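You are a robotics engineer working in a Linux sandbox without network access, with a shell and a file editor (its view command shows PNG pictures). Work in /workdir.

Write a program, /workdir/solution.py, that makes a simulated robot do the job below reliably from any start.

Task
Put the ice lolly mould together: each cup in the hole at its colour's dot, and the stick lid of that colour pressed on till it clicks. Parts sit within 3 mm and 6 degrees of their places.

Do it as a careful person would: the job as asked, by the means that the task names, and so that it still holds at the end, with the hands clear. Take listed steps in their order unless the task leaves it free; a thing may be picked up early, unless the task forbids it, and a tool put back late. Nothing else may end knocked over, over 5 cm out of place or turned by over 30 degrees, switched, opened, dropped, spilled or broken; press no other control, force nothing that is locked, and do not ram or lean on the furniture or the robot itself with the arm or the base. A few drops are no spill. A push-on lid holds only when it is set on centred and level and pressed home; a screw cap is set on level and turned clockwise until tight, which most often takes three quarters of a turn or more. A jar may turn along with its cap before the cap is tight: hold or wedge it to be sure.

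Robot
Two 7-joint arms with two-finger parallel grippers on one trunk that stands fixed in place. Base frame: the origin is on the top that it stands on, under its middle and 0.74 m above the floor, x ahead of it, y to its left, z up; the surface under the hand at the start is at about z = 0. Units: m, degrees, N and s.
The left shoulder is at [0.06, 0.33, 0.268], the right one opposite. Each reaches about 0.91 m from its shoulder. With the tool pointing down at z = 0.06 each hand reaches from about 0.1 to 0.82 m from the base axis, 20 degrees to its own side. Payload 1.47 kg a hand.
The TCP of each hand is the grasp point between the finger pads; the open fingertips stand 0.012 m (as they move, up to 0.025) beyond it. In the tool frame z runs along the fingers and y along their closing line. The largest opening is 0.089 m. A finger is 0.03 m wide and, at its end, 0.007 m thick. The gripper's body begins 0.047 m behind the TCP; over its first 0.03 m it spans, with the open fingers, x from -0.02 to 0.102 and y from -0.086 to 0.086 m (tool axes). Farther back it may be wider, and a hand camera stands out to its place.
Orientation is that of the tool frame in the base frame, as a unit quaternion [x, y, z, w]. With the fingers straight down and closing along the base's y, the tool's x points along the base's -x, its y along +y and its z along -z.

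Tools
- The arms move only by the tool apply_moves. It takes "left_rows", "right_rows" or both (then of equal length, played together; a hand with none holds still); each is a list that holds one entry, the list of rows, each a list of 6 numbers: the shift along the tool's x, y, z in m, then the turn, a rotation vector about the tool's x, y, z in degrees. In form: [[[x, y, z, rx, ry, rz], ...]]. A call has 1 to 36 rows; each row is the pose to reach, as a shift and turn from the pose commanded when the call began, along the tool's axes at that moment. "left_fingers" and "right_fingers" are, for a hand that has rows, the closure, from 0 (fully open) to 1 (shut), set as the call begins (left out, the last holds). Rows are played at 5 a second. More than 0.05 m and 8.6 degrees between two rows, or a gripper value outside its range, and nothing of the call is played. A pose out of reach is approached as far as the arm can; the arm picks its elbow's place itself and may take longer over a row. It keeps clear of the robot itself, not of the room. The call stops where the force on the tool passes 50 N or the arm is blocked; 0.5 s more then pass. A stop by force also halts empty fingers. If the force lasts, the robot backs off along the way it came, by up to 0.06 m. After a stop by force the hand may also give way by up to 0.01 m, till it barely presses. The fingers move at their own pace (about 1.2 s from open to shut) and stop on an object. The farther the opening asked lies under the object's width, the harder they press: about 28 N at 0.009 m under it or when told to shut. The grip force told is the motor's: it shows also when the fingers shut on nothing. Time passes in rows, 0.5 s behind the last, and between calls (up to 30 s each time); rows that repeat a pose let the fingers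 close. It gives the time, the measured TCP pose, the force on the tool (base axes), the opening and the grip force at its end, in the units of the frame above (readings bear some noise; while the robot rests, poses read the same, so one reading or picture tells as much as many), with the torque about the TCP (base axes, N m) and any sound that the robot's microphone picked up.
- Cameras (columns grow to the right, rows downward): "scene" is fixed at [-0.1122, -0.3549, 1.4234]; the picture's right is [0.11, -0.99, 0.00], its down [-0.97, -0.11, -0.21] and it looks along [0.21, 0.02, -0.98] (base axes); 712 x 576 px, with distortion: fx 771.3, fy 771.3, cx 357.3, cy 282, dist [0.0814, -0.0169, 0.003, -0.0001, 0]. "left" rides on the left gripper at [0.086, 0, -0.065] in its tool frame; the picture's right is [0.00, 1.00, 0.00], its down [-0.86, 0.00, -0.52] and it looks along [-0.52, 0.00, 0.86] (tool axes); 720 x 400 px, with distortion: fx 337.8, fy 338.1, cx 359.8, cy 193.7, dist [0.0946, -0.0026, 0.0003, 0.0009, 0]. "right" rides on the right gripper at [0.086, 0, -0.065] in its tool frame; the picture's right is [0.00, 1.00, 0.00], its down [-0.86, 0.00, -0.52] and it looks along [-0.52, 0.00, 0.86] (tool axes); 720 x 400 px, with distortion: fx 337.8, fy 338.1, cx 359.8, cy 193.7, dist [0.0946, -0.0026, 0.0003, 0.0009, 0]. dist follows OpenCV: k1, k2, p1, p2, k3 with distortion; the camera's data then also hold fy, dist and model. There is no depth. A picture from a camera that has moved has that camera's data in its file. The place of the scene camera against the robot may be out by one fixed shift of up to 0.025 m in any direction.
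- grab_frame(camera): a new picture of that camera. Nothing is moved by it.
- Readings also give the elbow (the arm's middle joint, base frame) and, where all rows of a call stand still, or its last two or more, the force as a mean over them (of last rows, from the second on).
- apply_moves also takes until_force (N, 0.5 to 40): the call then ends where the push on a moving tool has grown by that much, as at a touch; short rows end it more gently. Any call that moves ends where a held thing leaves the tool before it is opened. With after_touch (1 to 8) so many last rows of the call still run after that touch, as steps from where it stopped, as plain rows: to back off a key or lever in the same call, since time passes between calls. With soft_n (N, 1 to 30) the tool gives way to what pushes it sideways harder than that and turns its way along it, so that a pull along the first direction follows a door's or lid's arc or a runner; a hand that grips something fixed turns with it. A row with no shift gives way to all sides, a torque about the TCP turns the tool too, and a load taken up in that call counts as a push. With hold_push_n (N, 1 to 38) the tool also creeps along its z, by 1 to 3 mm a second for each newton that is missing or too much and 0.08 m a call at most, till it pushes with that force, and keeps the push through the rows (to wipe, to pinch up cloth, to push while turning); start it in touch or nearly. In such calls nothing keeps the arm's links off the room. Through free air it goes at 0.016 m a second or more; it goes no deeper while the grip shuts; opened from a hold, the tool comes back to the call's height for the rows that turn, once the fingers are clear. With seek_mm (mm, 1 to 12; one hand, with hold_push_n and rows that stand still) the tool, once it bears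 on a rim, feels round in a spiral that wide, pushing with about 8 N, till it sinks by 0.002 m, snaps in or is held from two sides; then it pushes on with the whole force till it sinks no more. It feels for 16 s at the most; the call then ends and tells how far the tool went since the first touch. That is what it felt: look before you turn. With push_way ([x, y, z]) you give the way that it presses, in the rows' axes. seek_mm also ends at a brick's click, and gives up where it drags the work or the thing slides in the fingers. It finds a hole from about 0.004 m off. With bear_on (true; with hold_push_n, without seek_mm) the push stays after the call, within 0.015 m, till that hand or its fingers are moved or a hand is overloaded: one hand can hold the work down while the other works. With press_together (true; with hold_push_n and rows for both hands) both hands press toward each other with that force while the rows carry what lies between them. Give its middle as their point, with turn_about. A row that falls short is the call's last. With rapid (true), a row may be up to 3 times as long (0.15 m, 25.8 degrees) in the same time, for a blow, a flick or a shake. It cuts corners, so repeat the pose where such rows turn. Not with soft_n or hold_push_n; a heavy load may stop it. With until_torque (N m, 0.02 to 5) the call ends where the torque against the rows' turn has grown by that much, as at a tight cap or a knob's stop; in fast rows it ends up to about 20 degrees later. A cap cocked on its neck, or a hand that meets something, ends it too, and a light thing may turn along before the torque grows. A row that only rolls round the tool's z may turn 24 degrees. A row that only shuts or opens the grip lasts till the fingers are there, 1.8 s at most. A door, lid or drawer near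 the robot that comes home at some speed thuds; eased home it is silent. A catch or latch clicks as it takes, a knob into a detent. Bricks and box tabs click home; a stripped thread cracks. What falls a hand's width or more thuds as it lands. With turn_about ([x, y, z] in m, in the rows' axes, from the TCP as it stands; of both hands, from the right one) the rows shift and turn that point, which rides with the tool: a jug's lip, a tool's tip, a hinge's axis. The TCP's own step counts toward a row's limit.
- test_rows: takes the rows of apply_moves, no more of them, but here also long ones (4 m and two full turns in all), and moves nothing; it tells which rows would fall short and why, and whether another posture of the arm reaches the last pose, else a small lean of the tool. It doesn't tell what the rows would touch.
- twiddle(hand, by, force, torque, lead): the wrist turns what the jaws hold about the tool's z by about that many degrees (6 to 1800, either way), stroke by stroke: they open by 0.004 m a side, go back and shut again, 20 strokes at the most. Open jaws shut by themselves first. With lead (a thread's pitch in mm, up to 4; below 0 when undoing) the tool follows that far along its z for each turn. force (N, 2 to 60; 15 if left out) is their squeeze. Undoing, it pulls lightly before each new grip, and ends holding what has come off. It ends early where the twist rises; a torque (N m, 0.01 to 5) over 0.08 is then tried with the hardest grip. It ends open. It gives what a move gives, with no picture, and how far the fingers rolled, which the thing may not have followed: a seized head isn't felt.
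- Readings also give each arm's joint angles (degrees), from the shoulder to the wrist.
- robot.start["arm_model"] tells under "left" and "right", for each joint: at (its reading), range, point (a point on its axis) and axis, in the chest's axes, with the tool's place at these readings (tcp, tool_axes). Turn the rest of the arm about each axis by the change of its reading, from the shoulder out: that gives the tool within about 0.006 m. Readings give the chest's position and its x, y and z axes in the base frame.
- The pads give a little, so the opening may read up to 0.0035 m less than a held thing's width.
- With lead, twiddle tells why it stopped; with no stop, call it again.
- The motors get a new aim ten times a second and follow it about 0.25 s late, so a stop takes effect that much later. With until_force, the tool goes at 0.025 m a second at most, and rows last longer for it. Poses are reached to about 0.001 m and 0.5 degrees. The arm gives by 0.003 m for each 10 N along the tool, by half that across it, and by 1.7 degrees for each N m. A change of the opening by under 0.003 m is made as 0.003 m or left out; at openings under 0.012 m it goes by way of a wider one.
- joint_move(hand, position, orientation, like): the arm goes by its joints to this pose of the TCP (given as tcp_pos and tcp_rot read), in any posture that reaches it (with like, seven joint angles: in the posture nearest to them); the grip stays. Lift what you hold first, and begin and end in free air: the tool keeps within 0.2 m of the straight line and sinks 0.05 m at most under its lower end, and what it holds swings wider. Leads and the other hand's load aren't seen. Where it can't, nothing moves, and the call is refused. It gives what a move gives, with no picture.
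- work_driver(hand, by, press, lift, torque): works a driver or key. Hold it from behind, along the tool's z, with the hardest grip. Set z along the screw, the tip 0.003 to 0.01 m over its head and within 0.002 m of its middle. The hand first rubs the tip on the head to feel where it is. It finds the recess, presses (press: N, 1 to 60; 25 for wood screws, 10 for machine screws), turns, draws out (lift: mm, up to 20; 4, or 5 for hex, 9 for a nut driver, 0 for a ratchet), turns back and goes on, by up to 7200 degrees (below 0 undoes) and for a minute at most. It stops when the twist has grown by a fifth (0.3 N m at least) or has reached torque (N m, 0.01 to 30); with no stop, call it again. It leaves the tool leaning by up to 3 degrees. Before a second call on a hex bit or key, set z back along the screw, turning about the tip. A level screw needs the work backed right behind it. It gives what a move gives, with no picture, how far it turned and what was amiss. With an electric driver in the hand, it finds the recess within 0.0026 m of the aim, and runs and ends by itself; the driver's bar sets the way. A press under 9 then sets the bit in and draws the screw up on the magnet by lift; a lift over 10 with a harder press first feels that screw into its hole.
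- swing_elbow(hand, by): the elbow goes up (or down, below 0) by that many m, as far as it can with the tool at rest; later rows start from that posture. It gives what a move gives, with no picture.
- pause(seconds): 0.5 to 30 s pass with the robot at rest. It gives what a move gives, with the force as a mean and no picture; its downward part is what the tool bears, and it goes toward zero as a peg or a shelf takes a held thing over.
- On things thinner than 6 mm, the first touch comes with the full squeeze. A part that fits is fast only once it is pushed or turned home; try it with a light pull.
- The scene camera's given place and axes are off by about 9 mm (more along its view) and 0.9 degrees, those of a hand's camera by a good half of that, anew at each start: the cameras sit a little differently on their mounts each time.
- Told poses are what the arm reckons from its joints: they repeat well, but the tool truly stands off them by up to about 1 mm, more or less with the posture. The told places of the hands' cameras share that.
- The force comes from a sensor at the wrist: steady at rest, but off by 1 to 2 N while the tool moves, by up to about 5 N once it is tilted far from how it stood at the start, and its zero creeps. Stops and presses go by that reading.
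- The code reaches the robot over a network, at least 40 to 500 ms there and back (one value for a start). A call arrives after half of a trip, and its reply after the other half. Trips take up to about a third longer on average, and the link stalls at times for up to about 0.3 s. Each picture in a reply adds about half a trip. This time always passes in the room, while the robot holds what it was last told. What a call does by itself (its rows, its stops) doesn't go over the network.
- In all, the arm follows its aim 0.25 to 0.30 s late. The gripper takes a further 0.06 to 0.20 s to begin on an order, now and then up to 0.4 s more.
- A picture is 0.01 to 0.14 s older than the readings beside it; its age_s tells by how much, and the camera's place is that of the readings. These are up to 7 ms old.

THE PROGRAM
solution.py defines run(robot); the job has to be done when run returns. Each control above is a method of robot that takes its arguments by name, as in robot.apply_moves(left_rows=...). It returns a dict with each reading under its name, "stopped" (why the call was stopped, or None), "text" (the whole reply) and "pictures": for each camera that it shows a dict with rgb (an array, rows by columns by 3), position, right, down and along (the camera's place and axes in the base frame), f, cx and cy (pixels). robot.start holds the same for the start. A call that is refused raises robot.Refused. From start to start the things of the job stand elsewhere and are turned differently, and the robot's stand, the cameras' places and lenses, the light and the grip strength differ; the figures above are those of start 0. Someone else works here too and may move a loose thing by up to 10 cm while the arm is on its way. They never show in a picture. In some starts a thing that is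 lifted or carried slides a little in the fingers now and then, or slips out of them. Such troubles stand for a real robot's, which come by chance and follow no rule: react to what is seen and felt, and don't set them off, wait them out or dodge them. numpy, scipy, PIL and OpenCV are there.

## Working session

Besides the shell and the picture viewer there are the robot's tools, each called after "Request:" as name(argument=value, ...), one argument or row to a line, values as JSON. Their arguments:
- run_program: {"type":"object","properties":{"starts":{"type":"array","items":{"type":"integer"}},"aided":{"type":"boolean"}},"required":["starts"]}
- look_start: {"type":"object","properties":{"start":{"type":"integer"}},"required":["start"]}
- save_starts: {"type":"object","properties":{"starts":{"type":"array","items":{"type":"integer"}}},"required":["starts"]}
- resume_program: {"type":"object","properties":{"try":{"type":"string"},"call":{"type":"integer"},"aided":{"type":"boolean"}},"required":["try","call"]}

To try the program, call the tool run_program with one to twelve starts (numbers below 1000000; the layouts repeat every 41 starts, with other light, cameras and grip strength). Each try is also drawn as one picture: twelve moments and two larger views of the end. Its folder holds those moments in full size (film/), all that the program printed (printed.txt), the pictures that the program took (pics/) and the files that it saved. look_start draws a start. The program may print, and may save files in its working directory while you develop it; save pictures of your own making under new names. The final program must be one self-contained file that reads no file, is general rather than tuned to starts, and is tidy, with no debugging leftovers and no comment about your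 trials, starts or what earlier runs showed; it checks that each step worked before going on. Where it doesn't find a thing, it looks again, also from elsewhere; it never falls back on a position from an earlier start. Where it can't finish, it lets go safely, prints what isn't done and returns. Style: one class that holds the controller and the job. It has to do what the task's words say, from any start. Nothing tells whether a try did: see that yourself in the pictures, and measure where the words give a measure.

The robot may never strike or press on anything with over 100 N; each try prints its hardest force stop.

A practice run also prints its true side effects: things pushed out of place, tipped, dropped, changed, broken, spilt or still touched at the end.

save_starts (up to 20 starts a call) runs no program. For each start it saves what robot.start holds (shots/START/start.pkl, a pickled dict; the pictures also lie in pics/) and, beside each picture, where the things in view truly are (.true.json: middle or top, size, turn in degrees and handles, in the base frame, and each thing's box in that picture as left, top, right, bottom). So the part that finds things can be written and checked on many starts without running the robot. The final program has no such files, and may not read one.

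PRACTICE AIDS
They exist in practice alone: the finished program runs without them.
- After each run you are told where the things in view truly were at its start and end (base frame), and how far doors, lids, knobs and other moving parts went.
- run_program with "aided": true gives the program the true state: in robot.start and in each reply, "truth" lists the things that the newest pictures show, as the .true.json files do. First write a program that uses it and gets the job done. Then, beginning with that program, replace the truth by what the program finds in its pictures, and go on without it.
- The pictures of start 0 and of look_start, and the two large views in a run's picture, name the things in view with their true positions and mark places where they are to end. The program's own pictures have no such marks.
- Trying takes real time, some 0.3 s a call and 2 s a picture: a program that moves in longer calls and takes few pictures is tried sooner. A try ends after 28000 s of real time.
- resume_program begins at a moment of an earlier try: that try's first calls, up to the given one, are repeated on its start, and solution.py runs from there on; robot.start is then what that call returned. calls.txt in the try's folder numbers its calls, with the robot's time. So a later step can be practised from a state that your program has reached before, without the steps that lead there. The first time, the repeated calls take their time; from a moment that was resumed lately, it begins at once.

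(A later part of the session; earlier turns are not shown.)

```bash
cd /workdir && cat src/a_geometry.py src/b_models.py
```

```text
"""Puts the ice lolly mould together with two arms.

The hand cameras are calibrated on the stand's dots, and every cup and lid is found by fitting its
outline to the pictures. A part that lies on its side is passed from hand to hand to bring it upright.
All moves are checked beforehand against a model of the arms and of what stands on the table.
"""
from itertools import combinations, islice, permutations, product
from types import SimpleNamespace as Record

import cv2
import numpy as np
from scipy.optimize import least_squares, linear_sum_assignment
from scipy.sparse.csgraph import dijkstra
from scipy.spatial.transform import Rotation

HANDS = ("left", "right")
OTHER = {"left": "right", "right": "left"}
COLOURS = ("red", "yellow", "blue", "green", "purple", "orange")
WOOD = len(COLOURS)
UP = np.array([0.0, 0.0, 1.0])


# ---------------------------------------------------------------- poses

def pose(position=(0, 0, 0), rotation=None):
    frame = np.eye(4)
    frame[:3, 3] = position
    if rotation is not None:
        frame[:3, :3] = rotation
    return frame


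def shift(x=0.0, y=0.0, z=0.0):
    return pose((x, y, z))


def turn(axis, degrees):
    i = "xyz".index(axis)
    j, k = (i + 1) % 3, (i + 2) % 3
    frame = np.eye(4)
    frame[j, j] = frame[k, k] = np.cos(np.radians(degrees))
    frame[k, j] = np.sin(np.radians(degrees))
    frame[j, k] = -frame[k, j]
    return frame


def level(x, y, z, yaw):
    return shift(x, y, z) @ turn("z", yaw)


def nudge(step):
    """The pose of a shift and a rotation vector in radians."""
    return pose(step[:3], cv2.Rodrigues(np.array(step[3:6], float))[0])


def inverse(frame):
    return pose(-frame[:3, :3].T @ frame[:3, 3], frame[:3, :3].T)


def carry(frame, points):
    return np.asarray(points) @ frame[:3, :3].T + frame[:3, 3]


def rotation_vector(rotation):
    return cv2.Rodrigues(np.ascontiguousarray(rotation))[0].ravel()


def heading(frame):
    return np.degrees(np.arctan2(frame[1, 0], frame[0, 0]))


def lean(frame):
    """Degrees between a frame's z and the vertical."""
    return np.degrees(np.arccos(np.clip(frame[2, 2], -1, 1)))


def apart(a, b):
    """Metres and degrees between two poses."""
    return (np.linalg.norm(a[:3, 3] - b[:3, 3]),
            np.degrees(np.linalg.norm(rotation_vector(a[:3, :3].T @ b[:3, :3]))))


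def twin(frame, like):
    """Cups and lids look the same after half a turn: the one of the two poses that is nearer to like."""
    return frame if np.trace(frame[:3, :2].T @ like[:3, :2]) >= 0 else frame @ turn("z", 180)


def between(a, b, share):
    step = inverse(a) @ b
    return a @ nudge(share * np.r_[step[:3, 3], rotation_vector(step[:3, :3])])


def rounded(half_a, half_b, radius):
    """The outline of a rectangle with round corners."""
    points = []
    for k, (sa, sb) in enumerate(((1, 1), (-1, 1), (-1, -1), (1, -1))):
        angles = np.radians(90 * k + np.linspace(0, 90, 5))
        points.append(np.c_[sa * (half_a - radius) + radius * np.cos(angles),
                            sb * (half_b - radius) + radius * np.sin(angles)])
    return np.vstack(points)


def loft(*rings):
    """The corners of a convex solid through level rings (z, half x, half y, corner radius)."""
    return np.vstack([np.c_[rounded(*ring[1:]), np.full(20, ring[0])] for ring in rings])


def blade(low, high, half_x, half_y, radius):
    """The corners of a flat upright tab with round corners."""
    x, z = rounded(half_x, (high - low) / 2, radius).T
    return np.vstack([np.c_[x, np.full(20, y), z + (high + low) / 2] for y in (-half_y, half_y)])


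# ---------------------------------------------------------------- solids

def boxes(frame, sizes):
    """Boxes from rows (middle, half sizes, radius of the upright edges), as rows (middle, axes, sizes)."""
    sizes = np.array(sizes, float).reshape(-1, 7)
    return np.c_[carry(frame, sizes[:, :3]), np.tile(frame[:3, :3].ravel(), (len(sizes), 1)), sizes[:, 3:]]


def swollen(solids, margin):
    return solids + np.r_[np.zeros(12), np.full(4, margin)]


def within_boxes(points, solids):
    """Points in the frame of each box."""
    axes = solids[:, 3:12].reshape(-1, 3, 3)
    local = (points.reshape(-1, 3) @ axes.transpose(1, 0, 2).reshape(3, -1)).reshape(-1, len(solids), 3)
    return local - np.einsum("bi,bij->bj", solids[:, :3], axes)


def box_distances(points, solids):
    over = np.abs(within_boxes(points, solids)) - solids[:, 12:15]
    x, y, z = over[..., 0] + solids[:, 15], over[..., 1] + solids[:, 15], over[..., 2]
    flat = np.hypot(np.maximum(x, 0), np.maximum(y, 0)) + np.minimum(np.maximum(x, y), 0) - solids[:, 15]
    return np.hypot(np.maximum(flat, 0), np.maximum(z, 0)) + np.minimum(np.maximum(flat, z), 0)


def clearance(centres, radii, solids, enough=0.05):
    """For each set of balls (sets, balls, 3), its least distance from the boxes, up to enough."""
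    least = np.full(len(centres), enough)
    low, high = centres.min(0), centres.max(0)
    span = np.linalg.norm(high - low, axis=1) / 2 + radii + enough
    radii = np.broadcast_to(radii, span.shape)
    near = box_distances((low + high) / 2, solids) < span[:, None]
    for k in np.flatnonzero(near.any(0)):
        balls = near[:, k]
        gaps = box_distances(centres[:, balls], solids[k:k + 1]).reshape(len(centres), -1) - radii[balls]
        least = np.minimum(least, gaps.min(1))
    return least


def ball_clearance(centres, radii, others, other_radii):
    """For each set of balls, its least distance from other balls (one set, or one for each)."""
    squares = ((centres ** 2).sum(-1)[..., None] + (others ** 2).sum(-1)[..., None, :]
               - 2 * centres @ np.swapaxes(others, -1, -2))
    return (np.sqrt(np.maximum(squares, 0)) - radii[:, None] - other_radii).min((1, 2))


def carry_all(frames, points):
    return points @ np.swapaxes(frames[:, :3, :3], 1, 2) + frames[:, None, :3, 3]


def blocked(eye, points, solids):
    """Which points lie behind or inside a box, as seen from the eye."""
    flat = points.reshape(-1, 3)
    middle = flat.mean(0)
    line = eye + np.linspace(0, 1, 16)[:, None] * (middle - eye)
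    span = np.linalg.norm(flat - middle, axis=1).max() + np.linalg.norm(middle - eye) / 30
    solids = solids[box_distances(line, solids).min(0) < span]
    if not len(solids):
        return np.zeros(points.shape[:-1], bool)
    start = within_boxes(eye, solids)
    way = within_boxes(flat, solids) - start + 1e-12
    half = solids[:, 12:15] - solids[:, 15:] * (0.1, 0.1, 0)
    a, b = (-half - start) / way, (half - start) / way
    enter, leave = np.minimum(a, b).max(2), np.maximum(a, b).min(2)
    return ((enter < leave) & (enter > 0) & (enter < 0.998)).any(1).reshape(points.shape[:-1])


# ---------------------------------------------------------------- the robot

WIDEST = 0.089
LENS = np.array([0.086, 0, -0.065])
LENS_TILT = 31.3
HANDOVER_GAP = 0.075        # how far from its grasp a hand waits for a part
HANDOVER_OPENING = 0.014    # how much wider than the part its fingers are then
# Balls round an arm's links (link, x, y, z, radius), from its shoulder with all joints at zero; y is inward.
LINK_BALLS = np.array([
    (0, 0, 0, -0.24, 0.056), (0, 0, 0, -0.19, 0.05), (0, 0, 0, -0.15, 0.05), (0, 0, 0, -0.11, 0.05),
    (1, 0, 0, -0.06, 0.052), (1, 0, -0.005, 0, 0.058), (1, 0, 0.04, 0, 0.055),
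    (2, 0, 0.08, 0, 0.058), (2, 0, 0.08, 0.06, 0.052), (2, 0, 0.06, 0.115, 0.055), (2, 0, 0.01, 0.13, 0.055),
    (2, 0, 0, 0.18, 0.05), (3, 0.02, 0, 0.235, 0.052), (3, 0.0525, 0.005, 0.293, 0.055),
    (3, 0.0525, -0.035, 0.293, 0.05), (4, 0.0525, -0.078, 0.293, 0.052), (4, 0.015, -0.078, 0.335, 0.047),
    (4, -0.025, -0.078, 0.375, 0.05), (4, -0.025, -0.04, 0.375, 0.048), (4, -0.025, 0, 0.38, 0.052),
    (4, -0.025, 0, 0.44, 0.047), (5, -0.025, 0, 0.49, 0.045), (5, -0.025, -0.03, 0.535, 0.04),
    (5, -0.025, -0.06, 0.58, 0.036), (5, -0.025, -0.058, 0.6355, 0.046), (6, -0.025, -0.02, 0.6355, 0.046),
    (6, -0.025, 0.02, 0.6355, 0.05), (6, -0.065, 0, 0.63, 0.048), (6, -0.101, 0, 0.625, 0.052),
    (6, -0.101, 0, 0.68, 0.045)])
MAST = np.vstack([
    boxes(pose(), [(0, 0, 0.023, 0.047, 0.047, 0.023, 0.047), (0, 0, 0.065, 0.037, 0.037, 0.02, 0.03),
                   (-0.02, 0, 0.094, 0.08, 0.026, 0.014, 0.005), (0.06, 0.33, 0.006, 0.064, 0.064, 0.006, 0.064),
                   (0.06, -0.33, 0.006, 0.064, 0.064, 0.006, 0.064)]),
    boxes(shift(-0.005, 0, 0.1) @ turn("y", -14), [(0, 0, 0.42, 0.024, 0.02, 0.42, 0.015)])])


def fingertip(width):
    """How far the fingertips stand beyond the TCP at this opening."""
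    return np.sqrt(0.055 ** 2 - (width / 2 - 0.008) ** 2) - 0.0295


def knuckle(width):
    """The y and z of the outermost corner of a finger's linkage."""
    return 0.044 + 0.39 * width, -0.042 - 0.3 * width


def hand_balls(width):
    """Balls (x, y, z, radius) round the gripper at this opening, in the tool frame."""
    pad, tip, (corner_y, corner_z) = width / 2, fingertip(width), knuckle(width)
    side = [(x, pad + 0.0035, tip - z, 0.0035)
            for x in np.linspace(-0.0118, 0.0118, 5) for z in np.linspace(0.0033, 0.038, 6)]
    side += [(0, pad + 0.007, tip - z, 0.0065) for z in (0.017, 0.027, 0.037)]
    side += [(x, pad + 0.01, tip - 0.047, 0.008) for x in (-0.007, 0.007)]
    side += [(0, *point, 0.009) for point in np.linspace((pad + 0.02, tip - 0.052), (corner_y, corner_z), 3)]
    side += [(0, (corner_y + 0.04) / 2, corner_z - 0.008, 0.01), (0, 0.04, -0.17, 0.02)]
    side += [(x, y, -0.058, 0.012) for x in (-0.011, 0.016) for y in (0.008, 0.025, 0.041)]
    side += [(0.002, 0.024, -0.085, 0.033), (0, 0.015, -0.12, 0.039)]
    side = np.array(side)
    middle = [(0, 0, -0.155, 0.044), (-0.04, 0, -0.095, 0.023), (-0.04, 0, -0.11, 0.023),
              (0.091, 0, -0.081, 0.02), (0.068, 0, -0.1, 0.011), (0.05, 0, -0.113, 0.011)]
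    return np.vstack([side, side * (1, -1, 1, 1), middle])


def padded_hand(width):
    """The gripper's balls with a margin that grows with the distance from the fingertips."""
    balls = hand_balls(width)
    balls[:, 3] += 0.05 * np.maximum(-balls[:, 2] - 0.02, 0)
    return balls


def hand_boxes(tool, width):
    """What of a gripper can hide things from a camera."""
    pad, tip = width / 2, fingertip(width)
    side = np.array([(0, pad + 0.004, tip - 0.021, 0.016, 0.0045, 0.022, 0),
                     (0, pad + 0.01, tip - 0.027, 0.009, 0.005, 0.017, 0),
                     (0, pad + 0.012, tip - 0.052, 0.016, 0.012, 0.012, 0),
                     (0, pad + 0.035, tip - 0.064, 0.009, 0.017, 0.014, 0)])
    body = (0, 0, -0.11, 0.034, 0.053, 0.063, 0)
    return boxes(tool, np.vstack([side, side * (1, -1, 1, 1, 1, 1, 1), body]))


def build_arm(model, chest):
    """An arm's axes, tool and balls with all joints at zero, in the base frame."""
    undo, axes, points = chest, [], []
    for axis, point, angle in zip(np.array(model["axis"]), np.array(model["point"]), model["at"]):
        axis = axis / np.linalg.norm(axis)
        axes.append(undo[:3, :3] @ axis)
        points.append(carry(undo, point))
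        undo = undo @ pose(point) @ nudge(np.r_[0, 0, 0, -np.radians(angle) * axis]) @ pose(-point)
    tool = undo @ pose(model["tcp"], Rotation.from_matrix(np.array(model["tool_axes"]).T).as_matrix())
    side = np.sign(points[0][1])
    limits = np.array(model["range"], float) + (4, -4)
    limits[3] = 12, 174
    return Record(axes=np.array(axes), points=np.array(points), tool=tool, side=side, low=limits[:, 0],
                  high=limits[:, 1], links=LINK_BALLS[:, 0].astype(int), radii=LINK_BALLS[:, 4],
                  balls=points[0] + LINK_BALLS[:, 1:4] * (1, -side, 1),
                  crosses=np.array([np.cross(np.eye(3), axis) for axis in axes]))


def link_frames(arm, joints):
    """For postures (n, 7), the displacement of the base and of each link: (n, 8, 4, 4)."""
    angles = np.radians(joints)[..., None, None]
    turns = np.eye(3) + np.sin(angles) * arm.crosses + (1 - np.cos(angles)) * (arm.crosses @ arm.crosses)
    steps = np.tile(np.eye(4), (len(joints), 8, 1, 1))
    steps[:, 1:, :3, :3] = turns
    steps[:, 1:, :3, 3] = arm.points - (turns @ arm.points[..., None])[..., 0]
    for k in range(2, 8):
        steps[:, k] = steps[:, k - 1] @ steps[:, k]
    return steps


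def tool_at(arm, joints):
    return link_frames(arm, np.array([joints]))[0, 7] @ arm.tool


def arm_balls(arm, joints):
    """For postures (n, 7), the centres of the links' balls and the tool poses."""
    frames = link_frames(arm, joints)
    owners = frames[:, arm.links]
    return (owners[..., :3, :3] @ arm.balls[..., None])[..., 0] + owners[..., :3, 3], frames[:, 7] @ arm.tool


def wrist_lead(arm, joints):
    """How far ahead of the shoulder's upright axis the wrist lies; behind it, the arm won't keep to a posture."""
    frames = link_frames(arm, joints)
    wrists = frames[:, 5, :3, :3] @ arm.points[5] + frames[:, 5, :3, 3] - arm.points[0]
    ahead = (wrists * frames[:, 1, :3, 0]).sum(1)
    return np.where(ahead > 0, np.hypot(wrists[:, 0], wrists[:, 1]), ahead)


def solve_arm(arm, tools, seeds):
    """Postures near the seeds that reach these tool poses, and which of them do."""
    joints = np.array(seeds, float)
    errors = np.ones(len(joints))
    active = np.arange(len(joints))
    for _ in range(30):
        frames = link_frames(arm, joints[active])
        tool = frames[:, 7] @ arm.tool
        error = np.c_[tools[active, :3, 3] - tool[:, :3, 3], 0.25 * (tools[active, :3, 2] - tool[:, :3, 2])]
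        errors[active] = np.linalg.norm(error, axis=1)
        axes = (frames[:, :6, :3, :3] @ arm.axes[:6, :, None])[..., 0]
        points = (frames[:, :6, :3, :3] @ arm.points[:6, :, None])[..., 0] + frames[:, :6, :3, 3]
        slope = np.concatenate([np.cross(axes, tool[:, None, :3, 3] - points),
                                0.25 * np.cross(axes, tool[:, None, :3, 2])], axis=2)
        step = np.linalg.solve(slope @ np.swapaxes(slope, 1, 2) + 2e-4 * np.eye(6), slope @ error[..., None])[..., 0]
        step *= np.minimum(1, 0.4 / (np.abs(step).max(1, keepdims=True) + 1e-9))
        joints[active, :6] = np.clip(joints[active, :6] + np.degrees(step), arm.low[:6], arm.high[:6])
        active = active[errors[active] > 2e-4]
        if not len(active):
            break
    tool = link_frames(arm, joints)[:, 7] @ arm.tool
    roll = np.arctan2((tools[:, :3, 0] * tool[:, :3, 1]).sum(1), (tools[:, :3, 0] * tool[:, :3, 0]).sum(1))
    joints[:, 6] = (joints[:, 6] + np.degrees(roll) * np.sign(arm.axes[6] @ arm.tool[:3, 2]) + 180) % 360 - 180
    return joints, (errors < 1e-3) & (joints[:, 6] > arm.low[6]) & (joints[:, 6] < arm.high[6])


def seed_postures(arm, tools, unusual):
    """Elbow-up postures to start from, with the elbow swung to several sides: (n, kinds, 7).

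    The unusual ones, with the wrist turned over, get at things close to the arm's own base.
    """
    wrists = tools[:, :3, 3] - 0.24 * tools[:, :3, 2] - arm.points[0]
    bearing = -arm.side * np.degrees(np.arctan2(wrists[:, 1], wrists[:, 0]))
    extent = np.clip(np.hypot(wrists[:, 0], wrists[:, 1]), 0.15, 0.7)
    shoulder, elbow = np.interp(extent, (0.15, 0.7), (-55, 45)), np.interp(extent, (0.15, 0.7), (168, 60))
    bends = [(0, 75), (-60, 50), (60, 50), (-140, -30), (140, -30)][:5 if unusual else 1]
    kinds = [np.c_[bearing + swing, shoulder, np.full(len(tools), -swing), elbow, np.tile((*bend, 0), (len(tools), 1))]
             for swing, bend in product((0, 35, -35, 70, -70), bends)]
    return np.stack(kinds, axis=1)


# ---------------------------------------------------------------- the things

PLATE = 0.066
HOLES = np.array([(x, y, PLATE) for y in (0.031, -0.031) for x in (-0.068, 0, 0.068)])
DOTS = HOLES * (1, 1.758, 1)
DOT_AREA = np.pi * 0.0045 ** 2
CUP_SEAT = -0.055       # a seated cup's foot, from the middle of its hole
LID_SEAT = 0.078        # the lower edge of a lid that is pressed home, from its cup's foot
STAND = [(0, 0, 0.065, 0.113, 0.0615, 0.001, 0), (-0.112, 0, 0.033, 0.001, 0.0615, 0.033, 0),
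         (0.112, 0, 0.033, 0.001, 0.0615, 0.033, 0), (0, 0, 0.002, 0.113, 0.0615, 0.002, 0)]
LEAFLET_FACE = turn("y", 25) @ shift(z=0.146)
# The other things on the table. Each is found by a face: its pose, half sizes and dark slots, its colour label and
# the mix of colour channels in which it stands out. Then come the ranges of x and heading, and the thing's boxes.
FIXTURES = {
    "leaflet": Record(face=LEAFLET_FACE @ turn("y", -90), half=(0.146, 0.21), slots=[], label=-1, mix=(0.5, 0.5, 0),
                      x=(0.42, 0.62), yaw=(-18, 18),
                      solids=[(LEAFLET_FACE, (0.02, 0, 0, 0.021, 0.212, 0.148, 0)),
                              (pose(), (0.13, 0, 0.08, 0.065, 0.212, 0.08, 0))]),
    "block": Record(face=shift(z=0.056), half=(0.1, 0.08), slots=[], label=WOOD, mix=(1.5, 0, -0.8),
                    x=(0.1, 0.56), yaw=(-90, 84), solids=[(pose(), (0, 0, 0.028, 0.1, 0.08, 0.028, 0))]),
    "drainer": Record(face=shift(z=0.024), half=(0.1, 0.08), slots=list(product((-0.07, 0, 0.07), (-0.043, 0.043))),
                      label=-1, mix=(0.4, 0.4, 0.2), x=(0.1, 0.56), yaw=(-90, 84),
                      solids=[(pose(), (0, 0, 0.012, 0.1, 0.08, 0.012, 0))]),
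    "carton": Record(face=shift(z=0.055) @ turn("y", -90), half=(0.055, 0.1075), slots=[],
                     label=COLOURS.index("orange"), mix=(0.5, 0, -0.35), x=(0.54, 0.7), yaw=(-24, 24),
                     solids=[(pose(), (0.028, 0, 0.06, 0.035, 0.115, 0.06, 0))])}


def build_grasps(shape, sites, skews, pitch):
    """The ways to take a part by these sites: the tool's pose in the part's frame, and how good each is.

    A site is a name, a height, the axis along which the fingers close, the width there, how far the fingertips may
    reach past it, and a cost. With a skew the pads don't lie flat on the part, which then spans more than its width.
    """
    solids = boxes(pose(), shape.sizes)
    for site, angle, flip, (axis, skew) in product(sites, range(-180, 180, pitch), (0, 180), skews):
        name, height, closing, width, reaches, cost = site
        for rank, reach in enumerate(reaches):
            tool = (shift(z=height) @ turn("z", 90 if closing == "x" else 0) @ turn("y", 180 + angle)
                    @ turn("z", flip) @ turn(axis, skew) @ shift(z=reach - fingertip(width)))
            for span in (width, width + 0.005, width + 0.011) if skew else (width,):
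                balls = hand_balls(span + 0.006)
                if clearance(carry(tool, balls[:, :3])[None], balls[:, 3], solids)[0] > 0.0012:
                    final = name in ("neck", "handle") and abs(angle) <= 30
                    yield Record(site=name, tool=tool, width=width, span=span, final=final, handovers=None,
                                 cost=cost + 0.15 * rank + 0.02 * abs(skew) + 0.02 * abs(angle) * final)
                    break


def handover_costs(shape, grasp):
    """The cost of passing a part between this grasp and each of all its grasps; infinite where the hands collide."""
    if grasp.handovers is None:
        own = padded_hand(grasp.width + HANDOVER_OPENING)
        centres = carry(grasp.tool, own[:, :3])
        grasp.handovers = np.full(len(shape.grasps), np.inf)
        for width in {other.width for other in shape.grasps}:
            numbers = np.array([k for k, other in enumerate(shape.grasps) if other.width == width])
            tools = np.array([shape.grasps[k].tool for k in numbers])
            angles = np.degrees(np.arccos(np.clip(tools[:, :3, 2] @ grasp.tool[:3, 2], -1, 1)))
            fair = (angles > 55) & (angles < 155)
            balls = padded_hand(width + HANDOVER_OPENING)
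            gaps = ball_clearance(carry_all(tools[fair], balls[:, :3]), balls[:, 3], centres, own[:, 3])
            grasp.handovers[numbers[fair]] = np.where(
                gaps > 0.003, 1.5 + 100 * np.maximum(0.01 - gaps, 0) + 0.008 * np.abs(angles[fair] - 105), np.inf)
    return grasp.handovers


def build_shape(solids, sizes, tilts, sites, ends):
    shape = Record(solids=solids, sizes=sizes, corners=np.vstack(solids))
    filling = np.vstack([row[:3] + np.array(list(product(*[
        np.linspace(-half, half, int(half / 0.0045) + 2) * 0.85 for half in row[3:6]]))) for row in np.array(sizes)])
    filling = filling[box_distances(filling, boxes(pose(), sizes)).min(1) < -1e-4]
    shape.filling = filling[np.random.default_rng(0).permutation(len(filling))[:150]]
    shape.skin = np.vstack([shape.corners[::2], shape.filling[:60]])
    shape.middle = shape.filling.mean(0)
    shape.rests = [shift(z=-carry(tilt, shape.corners)[:, 2].min()) @ tilt for tilt in tilts]
    shape.resting = np.array([level(0, 0, height, yaw) @ shift(*-carry(rest, shape.middle)[:2]) @ rest
                              for rest, height in product(shape.rests, (0.002, 0.008, 0.024, 0.041, 0.056, PLATE))
                              for yaw in range(0, 360 if 1 < lean(rest) < 179 else 180, 15)])
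    shape.leaning = np.array([pose(rotation=axes) @ shift(*-shape.middle)
                              for axes in Rotation.random(240, np.random.default_rng(0)).as_matrix()])
    shape.grasps = list(build_grasps(shape, sites, [("x", 0)], 15))
    # Pinches are only good for getting a part out of a tight place.
    shape.pinches = [*build_grasps(shape, ends, [("x", 0)], 15), *build_grasps(
        shape, [(*site[:4], site[4][-1:], site[5]) for site in sites + ends],
        [("x", -32), ("x", -16), ("x", 16), ("x", 32), ("z", -25), ("z", 25)], 20)]
    return shape


def build_shapes():
    """A cup's frame lies in its foot and a lid's in its lower edge; x runs along them and z up."""
    cup = build_shape(
        [loft((0.001, 0.0193, 0.0088, 0.005), (0.0841, 0.0233, 0.0128, 0.0088)),
         loft((0.0547, 0.0274, 0.0168, 0.0126), (0.0577, 0.0274, 0.0168, 0.0126))],
        [(0, 0, 0.0275, 0.0215, 0.0107, 0.0275, 0.006), (0, 0, 0.0562, 0.0275, 0.017, 0.0013, 0.013),
         (0, 0, 0.0712, 0.0235, 0.013, 0.0138, 0.009)],
        [pose(), turn("x", 82), turn("y", 82), turn("x", 180)],
        [("neck", 0.072, "y", 0.026, (0.011, 0.007, 0.002), 0), ("neck", 0.072, "x", 0.047, (0.011, 0.007), 0.8),
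         ("body", 0.028, "x", 0.043, (0.01, 0.005), 0), ("body", 0.028, "y", 0.022, (0.015, 0.008), 0.2)],
        [("foot", 0.002, "x", 0.04, (0.006,), 0.3), ("foot", 0.002, "y", 0.019, (0.008,), 0.3),
         ("rim", 0.086, "x", 0.047, (0.007,), 0.3), ("rim", 0.086, "y", 0.026, (0.007,), 0.3)])
    lid = build_shape(
        [loft((0, 0.0269, 0.0165, 0.0123), (0.0096, 0.0269, 0.0165, 0.0123)),
         blade(0, 0.0438, 0.0132, 0.0053, 0.007), blade(-0.0478, 0.009, 0.0053, 0.0016, 0.005)],
        [(0, 0, 0.0048, 0.0273, 0.0167, 0.0048, 0.0125), (0, 0, 0.0268, 0.0135, 0.006, 0.0173, 0),
         (0, 0, -0.024, 0.005, 0.0016, 0.024, 0)],
        [pose(), turn("x", 108), turn("y", 116), turn("x", 72)],
        [("handle", 0.028, "y", 0.012, (0.0155, 0.011, 0.006), 0), ("skirt", 0.005, "x", 0.0545, (0.013, 0.008), 0),
         ("skirt", 0.005, "y", 0.0335, (0.015, 0.004), 0.2), ("stick", -0.028, "x", 0.01, (0.012, 0.006), 0.3),
         ("stick", -0.028, "y", 0.0032, (0.014, 0.008), 0.3), ("edges", 0.028, "x", 0.027, (0.012, 0.005), 1.0)],
        [("tip", -0.046, "x", 0.01, (0.006,), 0.5), ("tip", -0.046, "y", 0.0032, (0.008,), 0.5),
         ("top", 0.04, "x", 0.027, (0.005,), 0.8), ("top", 0.04, "y", 0.012, (0.008,), 0.5)])
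    return {"cup": cup, "lid": lid}
```

```bash
cd /workdir && cat src/c_vision.py
```

```text
# ---------------------------------------------------------------- pictures

def balance(rgb):
    """The picture without its colour cast, which is taken from the grey things in it."""
    image = rgb.astype(np.float32)
    sample = image[::4, ::4].reshape(-1, 3)
    gain = np.ones(3, np.float32)
    for limit in (0.35, 0.2, 0.12):
        tones = sample * gain
        grey = (tones.max(1) > 50) & (sample.max(1) < 240) & (np.ptp(tones, axis=1) < limit * tones.max(1))
        if grey.sum() > 100:
            gain = 1 / np.median(sample[grey] / sample[grey].mean(1, keepdims=True), axis=0)
    return image * gain


def classify(image):
    """For each pixel the index of its colour, WOOD, or -1."""
    hue, purity, value = cv2.split(cv2.cvtColor(cv2.GaussianBlur(image, (0, 0), 0.7), cv2.COLOR_RGB2HSV))
    hue = (hue + 30) % 360 - 30
    chroma = purity * value
    vivid = chroma > np.select([hue < 70, hue < 170], [0.36 * value + 14, 0.14 * value + 8], 0.22 * value + 12)
    labels = np.full(hue.shape, -1, np.int8)
    labels[(hue > 29) & (hue < 44) & (chroma > 0.2 * value + 14)] = WOOD
    rules = {"red": (hue > -20) & (hue < 12),
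             "orange": (hue >= 12) & (hue < 31.5) & (purity > 0.36 + 0.04 * np.clip(hue - 24, 0, 8)),
             "yellow": (hue < 62) & ((hue > 42.5) & (purity > 0.5) | (hue > 33) & (purity > 0.94)),
             "green": (hue > 85) & (hue < 150),
             "blue": (hue > 198) & (hue < 242),
             "purple": (hue > 255) & (hue < 315)}
    for name, rule in rules.items():
        labels[rule & vivid] = COLOURS.index(name)
    # The shaded inside of an orange or yellow cup looks redder than its outside.
    for name, shade in (("orange", "red"), ("yellow", "orange")):
        own = (labels == COLOURS.index(name)).astype(np.uint8)
        outlines = cv2.findContours(own, cv2.RETR_EXTERNAL, cv2.CHAIN_APPROX_SIMPLE)[0]
        filled = cv2.drawContours(own, outlines, -1, 1, -1) > 0
        labels[filled & np.isin(labels, (COLOURS.index(shade), WOOD)) & (purity > 0.85)] = COLOURS.index(name)
    return labels


def project(view, points):
    """The pixels of points in the base frame; far outside the picture for those behind the camera."""
    local = (np.asarray(points) - view.camera[:3, 3]) @ view.camera[:3, :3]
    depth = np.maximum(local[..., 2], 1e-4)
    x, y = local[..., 0] / depth, local[..., 1] / depth
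    k1, k2, p1, p2, k3 = view.dist
    r2 = np.minimum(x * x + y * y, 2.5)
    gain = 1 + r2 * (k1 + r2 * (k2 + r2 * k3))
    pixels = np.stack([x * gain + 2 * p1 * x * y + p2 * (r2 + 2 * x * x),
                       y * gain + 2 * p2 * x * y + p1 * (r2 + 2 * y * y)], axis=-1)
    pixels = np.clip(pixels * view.focal + view.middle, -3000, 3000)
    return np.where(local[..., 2:] > 0.005, pixels, -3000.0)


def rays(view, pixels):
    """Unit directions in the base frame through these pixels."""
    matrix = np.array([[view.focal[0], 0, view.middle[0]], [0, view.focal[1], view.middle[1]], [0, 0, 1]])
    flat = cv2.undistortPoints(np.array(pixels, float).reshape(-1, 1, 2), matrix, view.dist).reshape(-1, 2)
    ways = np.c_[flat, np.ones(len(flat))] @ view.camera[:3, :3].T
    return ways / np.linalg.norm(ways, axis=1, keepdims=True)


def on_plane(view, pixels, height):
    ways = rays(view, pixels)
    return view.camera[:3, 3] + ways * ((height - view.camera[2, 3]) / np.minimum(ways[:, 2:], -1e-3))


def lookup(image, pixels, outside):
    columns, rows = np.rint(pixels[..., 0]).astype(int), np.rint(pixels[..., 1]).astype(int)
    within = (columns >= 0) & (columns < image.shape[1]) & (rows >= 0) & (rows < image.shape[0])
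    values = image[np.where(within, rows, 0), np.where(within, columns, 0)]
    values[~within] = outside
    return values


def interpolate(image, pixels):
    pixels = pixels.astype(np.float32)
    return cv2.remap(image, pixels[..., 0], pixels[..., 1], cv2.INTER_LINEAR, borderMode=cv2.BORDER_REPLICATE)


def outline(view, solids, frame, spacing):
    """Points along the outline of a group of convex solids: in its own frame, as pixels, and their normals."""
    hulls = []
    for corners in solids:
        pixels = project(view, carry(frame, corners))
        order = cv2.convexHull(pixels.astype(np.float32), returnPoints=False).ravel()
        sides = pixels[np.roll(order, -1)] - pixels[order]
        lengths = np.linalg.norm(sides, axis=1) + 1e-9
        hulls.append((corners[order], pixels[order], sides, lengths, sides[:, ::-1] * (1, -1) / lengths[:, None]))
    found = []
    for k, (corners, pixels, sides, lengths, normals) in enumerate(hulls):
        ends = np.cumsum(lengths)
        marks = np.arange(spacing / 2, ends[-1], max(spacing, ends[-1] / 150))
        side = np.searchsorted(ends, marks)
        share = (1 - (ends[side] - marks) / lengths[side])[:, None]
        at = pixels[side] + share * sides[side]
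        free = np.ones(len(at), bool)
        for j, (_, others, _, _, facing) in enumerate(hulls):
            if j != k:
                free &= ((at + 2 * normals[side]) @ facing.T - (others * facing).sum(1)).max(1) > 1.0
        points = corners[side] + share * (np.roll(corners, -1, axis=0)[side] - corners[side])
        found.append(np.c_[points, normals[side]][free])
    found = np.vstack(found)
    return found[:, :3], project(view, carry(frame, found[:, :3])), found[:, 3:]


def edge_offsets(view, colour, pixels, normals, reach):
    """How far along each normal a colour ends, to a fraction of a pixel, and how far to trust that."""
    steps = np.arange(-reach - 3, reach + 3.1, 0.5)
    track = pixels[:, None] + steps[:, None] * normals[:, None]
    labels = lookup(view.labels, track, -2)
    own = labels == colour
    ends = own[:, 5:-7] & own[:, 6:-6] & ~own[:, 7:-5] & ~own[:, 8:-4] & ~own[:, 10:-2]
    distance = np.where(ends, np.abs(steps[6:-6]), np.inf)
    index = distance.argmin(1) + 6
    rows = np.arange(len(pixels))
    window = interpolate(view.image, track)[rows[:, None], index[:, None] + np.arange(-5, 6)].astype(float)
    window -= 0.7 * window.mean(2, keepdims=True)
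    contrast = window[:, 0] - window[:, -1]
    share = ((window - window[:, -1:]) * contrast[:, None]).sum(2) / ((contrast ** 2).sum(1, keepdims=True) + 1e-6)
    offsets = steps[index] - 2.75 + 0.5 * np.clip(share, 0, 1).sum(1)
    beyond = labels[rows, index + 4]
    trust = np.isfinite(distance.min(1)) * np.where((beyond >= 0) & (beyond < WOOD), 0.4, 1.0) * (beyond != -2)
    return offsets, trust * (np.linalg.norm(contrast, axis=1) > 10)


def patches(view, colour, least):
    """The connected patches of a colour, each as its pixels."""
    count, numbers, stats, _ = cv2.connectedComponentsWithStats((view.labels == colour).astype(np.uint8))
    for k in range(1, count):
        left, top, columns, rows, area = stats[k]
        if area >= least:
            yield np.argwhere(numbers[top:top + rows, left:left + columns] == k)[:, ::-1] + (left, top)


def pixel_area(view, pixel, height):
    """The area that one pixel covers on a level plane."""
    corner, across, down = on_plane(view, pixel + np.array([(0, 0), (1, 0), (0, 1)]), height)
    return abs(np.cross(across - corner, down - corner)[2])


def find_dots(view):
    """The colours and pixels of all small round patches that could be the stand's dots."""
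    found = []
    for colour in range(len(COLOURS)):
        for pixels in patches(view, colour, 8):
            (left, top), (right, bottom) = pixels.min(0) - 3, pixels.max(0) + 4
            if min(left, top) < 0 or bottom > view.labels.shape[0] or right > view.labels.shape[1]:
                continue
            area = pixel_area(view, pixels.mean(0), PLATE) / DOT_AREA
            if not 0.25 < area * len(pixels) < 1.8:
                continue
            window = view.image[top:bottom, left:right]
            tint = window - window.mean(2, keepdims=True)
            rim = np.median(np.vstack([tint[0], tint[-1], tint[:, 0], tint[:, -1]]), axis=0)
            own = np.zeros(tint.shape[:2], np.uint8)
            own[pixels[:, 1] - top, pixels[:, 0] - left] = 1
            strength = (tint - rim) @ (tint[own > 0].mean(0) - rim)
            share = np.clip(strength / np.percentile(strength[own > 0], 70) - 0.15, 0, 0.7) / 0.7
            share *= cv2.dilate(own, np.ones((5, 5), np.uint8))
            moments = cv2.moments(share.astype(np.float32))
            if moments["m00"] > 0:
                middle = np.array([moments["m10"], moments["m01"]]) / moments["m00"] + (left, top)
                spread = np.linalg.eigvalsh(np.cov(on_plane(view, pixels, PLATE)[:, :2].T))
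                found.append(Record(colour=colour, pixel=middle, size=area * moments["m00"],
                                    whole=0.72 < area * moments["m00"] < 1.35 and spread[0] > 0.55 * spread[1]))
    return [dot for dot in found if 0.4 < dot.size < 1.7]


def align(model, points):
    """The level pose that lays the model's points on these."""
    a, b = (model - model.mean(0))[:, :2] @ (1, 1j), (points - points.mean(0))[:, :2] @ (1, 1j)
    frame = turn("z", np.degrees(np.angle(np.vdot(a, b))))
    return shift(*(points.mean(0) - carry(frame, model.mean(0)))[:2]) @ frame


def match_stand(view, holes=None):
    """The stand's pose from the pattern of its dots, and the dot at each hole; holes gives each colour's hole."""
    dots = view.dots
    if len(dots) < 2:
        return None, {}
    points = on_plane(view, [dot.pixel for dot in dots], PLATE)
    allowed = np.array([[holes is None or holes[dot.colour] == hole for dot in dots] for hole in range(len(DOTS))])
    best = np.inf, None, {}
    for (i, j), (a, b) in product(combinations(range(len(dots)), 2), permutations(range(len(DOTS)), 2)):
        if allowed[a, i] and allowed[b, j] and dots[i].colour != dots[j].colour and abs(
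                np.linalg.norm(points[i] - points[j]) / np.linalg.norm(DOTS[a] - DOTS[b]) - 1) < 0.07:
            frame = align(DOTS[[a, b]], points[[i, j]])
            gaps = np.where(allowed, np.linalg.norm(carry(frame, DOTS)[:, None] - points, axis=2), np.inf)
            pairs = {hole: k for hole, k in enumerate(gaps.argmin(1)) if gaps[hole, k] < 0.008}
            misfit = np.minimum(gaps.min(1), 0.016).sum()
            if len({dots[k].colour for k in pairs.values()}) == len(pairs) > 1 and misfit < best[0]:
                frame = align(DOTS[list(pairs)], points[list(pairs.values())])
                best = misfit, frame, {hole: dots[k] for hole, k in pairs.items()}
    return best[1:]


def face_scores(views, images, fixture, places, gap):
    """How well a fixture's face stands out at each of these places (x, y, heading), in each view."""
    steps = np.linspace(-0.85, 0.85, 6)
    rim = np.array([point for step, side in product(steps, (-1, 1)) for point in ((step, side, 0), (side, step, 0))])
    pairs = [(point * (*fixture.half, 0) - gap * np.trunc(point), point * (*fixture.half, 0) + gap * np.trunc(point))
             for point in rim] + [((x + side, y, 0), (x, y, 0)) for x, y in fixture.slots for side in (-0.022, 0.022)]
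    points = carry(fixture.face, pairs)
    spin = np.exp(1j * np.radians(places[:, 2]))[:, None, None]
    flat = (points[..., :2] @ (1, 1j)) * spin + (places[:, :2] @ (1, 1j))[:, None, None]
    points = np.stack([flat.real, flat.imag, np.broadcast_to(points[..., 2], flat.shape)], axis=-1)
    scores = []
    for view, image in zip(views, images):
        pixels = project(view, points)
        values = lookup(image, pixels, np.nan)
        fitting = lookup(view.labels, pixels[:, :, 0], -2) == fixture.label
        scores.append(np.nan_to_num(np.clip((values[..., 0] - values[..., 1]) / 0.2, -1, fitting)).mean(1))
    return np.array(scores)


def find_fixture(views, fixture):
    """A fixture's pose, or None if no view shows it."""
    def prepared(blur):
        for view in views:
            image = cv2.GaussianBlur(np.log(view.image + 8) @ np.float32(fixture.mix), (0, 0), blur)
            foreign = (view.labels >= 0) & (view.labels != fixture.label)
            dark = cv2.erode((view.image.max(2) < 0.3 * np.median(view.image)).astype(np.uint8), np.ones((5, 5)))
            yield np.where(foreign | (cv2.dilate(dark, np.ones((11, 11))) > 0), np.nan, image)

    grid = np.array(list(product(np.arange(*fixture.x, 0.014), np.arange(-0.7, 0.7, 0.014))))
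    turns = [np.c_[grid, np.full(len(grid), yaw)] for yaw in range(fixture.yaw[0], fixture.yaw[1] + 1, 6)]
    images = list(prepared(1.5))
    places = np.vstack(turns)
    scores = np.concatenate([face_scores(views, images, fixture, chunk, 0.011).sum(0) for chunk in turns])
    images = list(prepared(0.8))
    offsets = np.array(list(product(range(-3, 4), repeat=3)))
    found = []
    for _ in range(5):
        place = places[scores.argmax()]
        scores[np.linalg.norm((places - place) * (1, 1, 0.002), axis=1) < 0.035] = -np.inf
        for gap in (0.009, 0.005, 0.003):
            close = place + offsets * (0.4 * gap, 0.4 * gap, 150 * gap)
            fine = face_scores(views, images, fixture, close, gap)
            weights = np.exp(20 * (fine.sum(0) - fine.sum(0).max()))
            place = weights @ close / weights.sum()
        found.append((fine.sum(0).max(), fine.max(), level(*place[:2], 0, place[2])))
    _, best, frame = max(found, key=lambda entry: entry[0])
    return frame if best > 0.45 else None


def find_table_edge(view):
    """The y of the table's left edge, where its bluish grey ends, or None."""
    x, y = np.meshgrid(np.arange(0.1, 0.68, 0.004), np.arange(0.3, 1.0, 0.004), indexing="ij")
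    tones = np.log(cv2.GaussianBlur(view.image, (0, 0), 1.5) + 8)
    blueness = lookup(tones[..., 2] - tones[..., 0], project(view, np.stack([x, y, 0 * x], axis=-1)), np.nan)
    steps = np.clip(np.nan_to_num(blueness[:, :-6] - blueness[:, 6:]), -0.2, 0.2)
    profile = np.percentile(cv2.blur(steps, (5, 9)), 40, axis=0)
    return y[0, profile.argmax() + 3] if profile.max() > 0.04 else None


def hidden(view, part, points, solids):
    """Which points of a part a view can't show, for the robot, its other loads or these solids."""
    loads = [view.parts[key] for key in view.loads if key != (part.kind, part.colour)]
    return blocked(view.camera[:3, 3], points, np.vstack([view.screens, solids, *loads]))


def merged(view, part, points):
    """Which points of a part a view shows against the other part of its colour."""
    eye, mate = view.camera[:3, 3], view.parts.get(("cup" if part.kind == "lid" else "lid", part.colour))
    if mate is None:
        return np.zeros(len(points), bool)
    return blocked(eye, eye + 8 * (points - eye), swollen(mate, 0.0025))


def evidence(views, part, points, solids):
    """For each point, in how many views it has the part's colour, and in how many nothing is there."""
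    hits, misses = np.zeros((2, len(points)))
    for view in views:
        labels = lookup(view.labels, project(view, points), -2)
        shown = np.isin(labels, (part.colour, -1, WOOD))
        if shown.any():
            shown[shown] = ~hidden(view, part, points[shown], solids)
        hits += shown & (labels == part.colour)
        misses += shown & (labels != part.colour)
    return hits, misses


def find_seeds(views, part, solids, prints):
    """Places where the views agree on something of a part's colour, best first; prints are boxes to leave out."""
    heights = np.arange(0.008, 0.125, 0.006)[:, None]
    lines = []
    for view in views:
        for pixels in patches(view, part.colour, 25):
            middle = pixels[np.linalg.norm(pixels - pixels.mean(0), axis=1).argmin()]
            line = on_plane(view, [middle], heights)
            if (-0.15 < line[4, 0] < 0.72 and abs(line[4, 1]) < 0.95
                    and 1.4e-4 < len(pixels) * pixel_area(view, middle, 0.04) < 0.02
                    and not blocked(view.camera[:3, 3], line[4:5], prints)[0]):
                lines.append(line)
    if not lines:
        return []
    hits, misses = evidence(views, part, np.vstack(lines), solids)
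    scores = (hits - misses).reshape(len(lines), -1) - np.abs(heights.T - 0.04)
    seeds = []
    for k in np.argsort(-scores.max(1)):
        seed = lines[k][scores[k].argmax()]
        if scores[k].max() > 0.5 and all(np.linalg.norm((seed - other)[:2]) > 0.04 for other in seeds):
            seeds.append(seed)
    return seeds


def guess_poses(views, part, solids, origin, frames, spans):
    """Tries these poses, shifted within spans along the origin's axes; gives those that best fill the part's colour."""
    size = 0.004
    offsets = np.array(list(product(*[range(-round(span / size), round(span / size) + 1) for span in spans])))
    cells = np.rint(carry_all(frames, part.shape.filling) / size).astype(int)
    low = cells.min((0, 1)) + offsets.min(0)
    counts = cells.max((0, 1)) + offsets.max(0) + 1 - low
    strides = np.array([counts[1] * counts[2], counts[2], 1])
    numbers = ((cells - low) @ strides).astype(np.int32)[:, None] + (offsets @ strides).astype(np.int32)[:, None]
    grid = np.indices(counts).reshape(3, -1).T + low
    used = np.bincount(numbers.ravel(), minlength=len(grid)) > 0
    hits, misses = evidence(views, part, carry(origin, grid[used] * size), solids)
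    values = np.zeros(len(grid), np.float32)
    values[used] = np.maximum((hits - 2 * misses) / (hits + misses + 0.5), -0.7)
    scores = values[numbers].mean(2)
    guesses = []
    for k in np.argsort(-scores.max(1)):
        guess = origin @ shift(*offsets[scores[k].argmax()] * size) @ frames[k]
        if len(guesses) == 6 or scores[k].max() < max(0.55 * scores.max(), 0.04):
            break
        if all(apart(twin(guess, other), other)[1] > 35 for other in guesses):
            guesses.append(guess)
    return guesses


def trace(view, part, frame, solids, reach, slip):
    """A part's outline, as far as a view that is out by slip shows it, and the edges found within reach of it."""
    middle = carry(frame, part.shape.middle)
    scale = view.focal[0] / np.linalg.norm(middle - view.camera[:3, 3])
    if (np.abs(project(view, middle) - view.middle) > view.middle + 0.07 * scale).any():
        return None
    points, pixels, normals = outline(view, part.shape.solids, frame, 0.002 * scale)
    shown = (np.isin(lookup(view.labels, pixels + slip - 2 * normals, -2), (part.colour, -1, WOOD))
             & (lookup(view.labels, pixels + slip + 3 * normals, -2) != -2))
    if shown.any():
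        placed = carry(frame, points[shown])
        shown[shown] = ~(hidden(view, part, placed, solids) | merged(view, part, placed))
    if shown.sum() < 12:
        return None
    offsets, trust = edge_offsets(view, part.colour, pixels[shown] + slip, normals[shown], int(reach * scale) + 2)
    return Record(points=points[shown], pixels=pixels[shown], normals=normals[shown], scale=scale, trust=trust,
                  offsets=offsets + normals[shown] @ slip,
                  close=(trust > 0) & (np.abs(offsets) < 0.8 + 0.0008 * scale))


def fit_part(views, part, frame, solids, spreads, pivot=None, anchor=None):
    """Fits a part's outline to the views, of which the last counts most.

    The pose is expected near the anchor, within spreads (metres and degrees) along and about the pivot's axes.
    Gives the pose, how many points of its outline are in sight, and the share of them that lie on an edge.
    """
    anchor = frame if anchor is None else anchor
    pivot = shift(*carry(frame, part.shape.middle)) if pivot is None else pivot
    spreads = np.r_[spreads[:3], np.radians(spreads[3:])]
    probes = np.array([pivot @ nudge(step) @ inverse(pivot) for step in 1e-4 * np.eye(6)])
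    slips = np.zeros((len(views), 3))
    reach = 0.008
    for _ in range(14):
        away = inverse(pivot) @ frame @ inverse(anchor) @ pivot
        matrix = np.diag(spreads ** -2.0)
        vector = -matrix @ np.r_[away[:3, 3], rotation_vector(away[:3, :3])]
        seen = []
        for k, view in enumerate(views):
            edges = trace(view, part, frame, solids, reach + 0.001, slips[k, :2])
            if edges:
                moved = project(view, carry_all(probes, carry(frame, edges.points))) - edges.pixels
                slope = (moved * edges.normals).sum(2).T / 1e-4
                # Each view may be out by a small shift, and its edges by a common bias.
                extra = np.c_[edges.normals, np.ones(len(slope))]
                play = 0.5 if view is views[-1] else 1.3 + 0.0005 * edges.scale
                noise = 0.3 + 0.0002 * edges.scale
                errors = (edges.offsets - extra @ slips[k]) / (noise + 0.3 * reach * edges.scale)
                weights = 0.3 * edges.trust / (noise * (1 + errors ** 2)) ** 2
                spare = np.linalg.solve(extra.T * weights @ extra + np.diag(np.array([play, play, 0.3]) ** -2.0),
                                        extra.T * weights)
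                matrix += slope.T * weights @ (slope - extra @ (spare @ slope))
                vector += slope.T * weights @ (edges.offsets - extra @ (spare @ edges.offsets))
                seen.append((k, edges, slope, spare))
        step = np.linalg.solve(matrix, vector)
        frame = pivot @ nudge(step) @ inverse(pivot) @ frame
        for k, edges, slope, spare in seen:
            slips[k] = spare @ (edges.offsets - slope @ step)
        if np.linalg.norm(step * (1, 1, 1, 0.04, 0.04, 0.03)) < 0.15 * reach:
            reach /= 2
            if reach < 0.0015:
                break
    close = np.concatenate([[]] + [edges.close for _, edges, _, _ in seen])
    return Record(kind=part.kind, pose=frame, middle=carry(frame, part.shape.middle), views=views,
                  count=len(close), share=close.sum() / (len(close) + 5))


def merit(fit):
    return fit.count * (fit.share - 0.55)


def fit_at(views, part, seed, solids, resting):
    """The best fit of a part near a seed, from poses at rest or else from any pose; None if nothing fits."""
    near = [view for view in views if evidence([view], part, seed[None], solids)[0][0]]
    near = sorted(near, key=lambda view: -np.linalg.norm(view.camera[:3, 3] - seed))[-5:]
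    if resting:
        frames = part.shape.resting
        frames = frames[np.abs(carry_all(frames, part.shape.middle[None])[:, 0, 2] - seed[2]) < 0.05]
        guesses = guess_poses(near, part, solids, shift(*seed[:2]), frames, (0.04, 0.04, 0))
    else:
        guesses = guess_poses(near, part, solids, shift(*seed), part.shape.leaning, (0.012, 0.012, 0.012))
    fits = [fit_part(near, part, guess, solids, (0.01, 0.01, 0.004 if resting else 0.01, 12, 12, 20))
            for guess in guesses]
    return max((fit for fit in fits if merit(fit) > 8 and fit.share > 0.62), key=merit, default=None)


def find_parts(views, parts, solids, prints):
    """The best fit of each of these parts of one colour anywhere in the views, by kind."""
    found = {}
    for resting, seed in product((True, False), find_seeds(views, parts[0], solids, prints)[:7]):
        sure = [fit for fit in found.values() if fit.share > (0.85 if resting else 0.72) and merit(fit) > 20]
        if len(sure) < len(parts) and all(np.linalg.norm(fit.middle - seed) > 0.045 for fit in sure):
            fits = [fit for part in parts if (fit := fit_at(views, part, seed, solids, resting))]
            for fit in sorted(fits, key=merit, reverse=True):
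                rivals = [other for other in found.values()
                          if other.kind == fit.kind or np.linalg.norm(other.middle - fit.middle) < 0.03]
                if all(merit(other) < merit(fit) for other in rivals):
                    found = {other.kind: other for other in found.values() if not any(other is r for r in rivals)}
                    found[fit.kind] = fit
    return found
```

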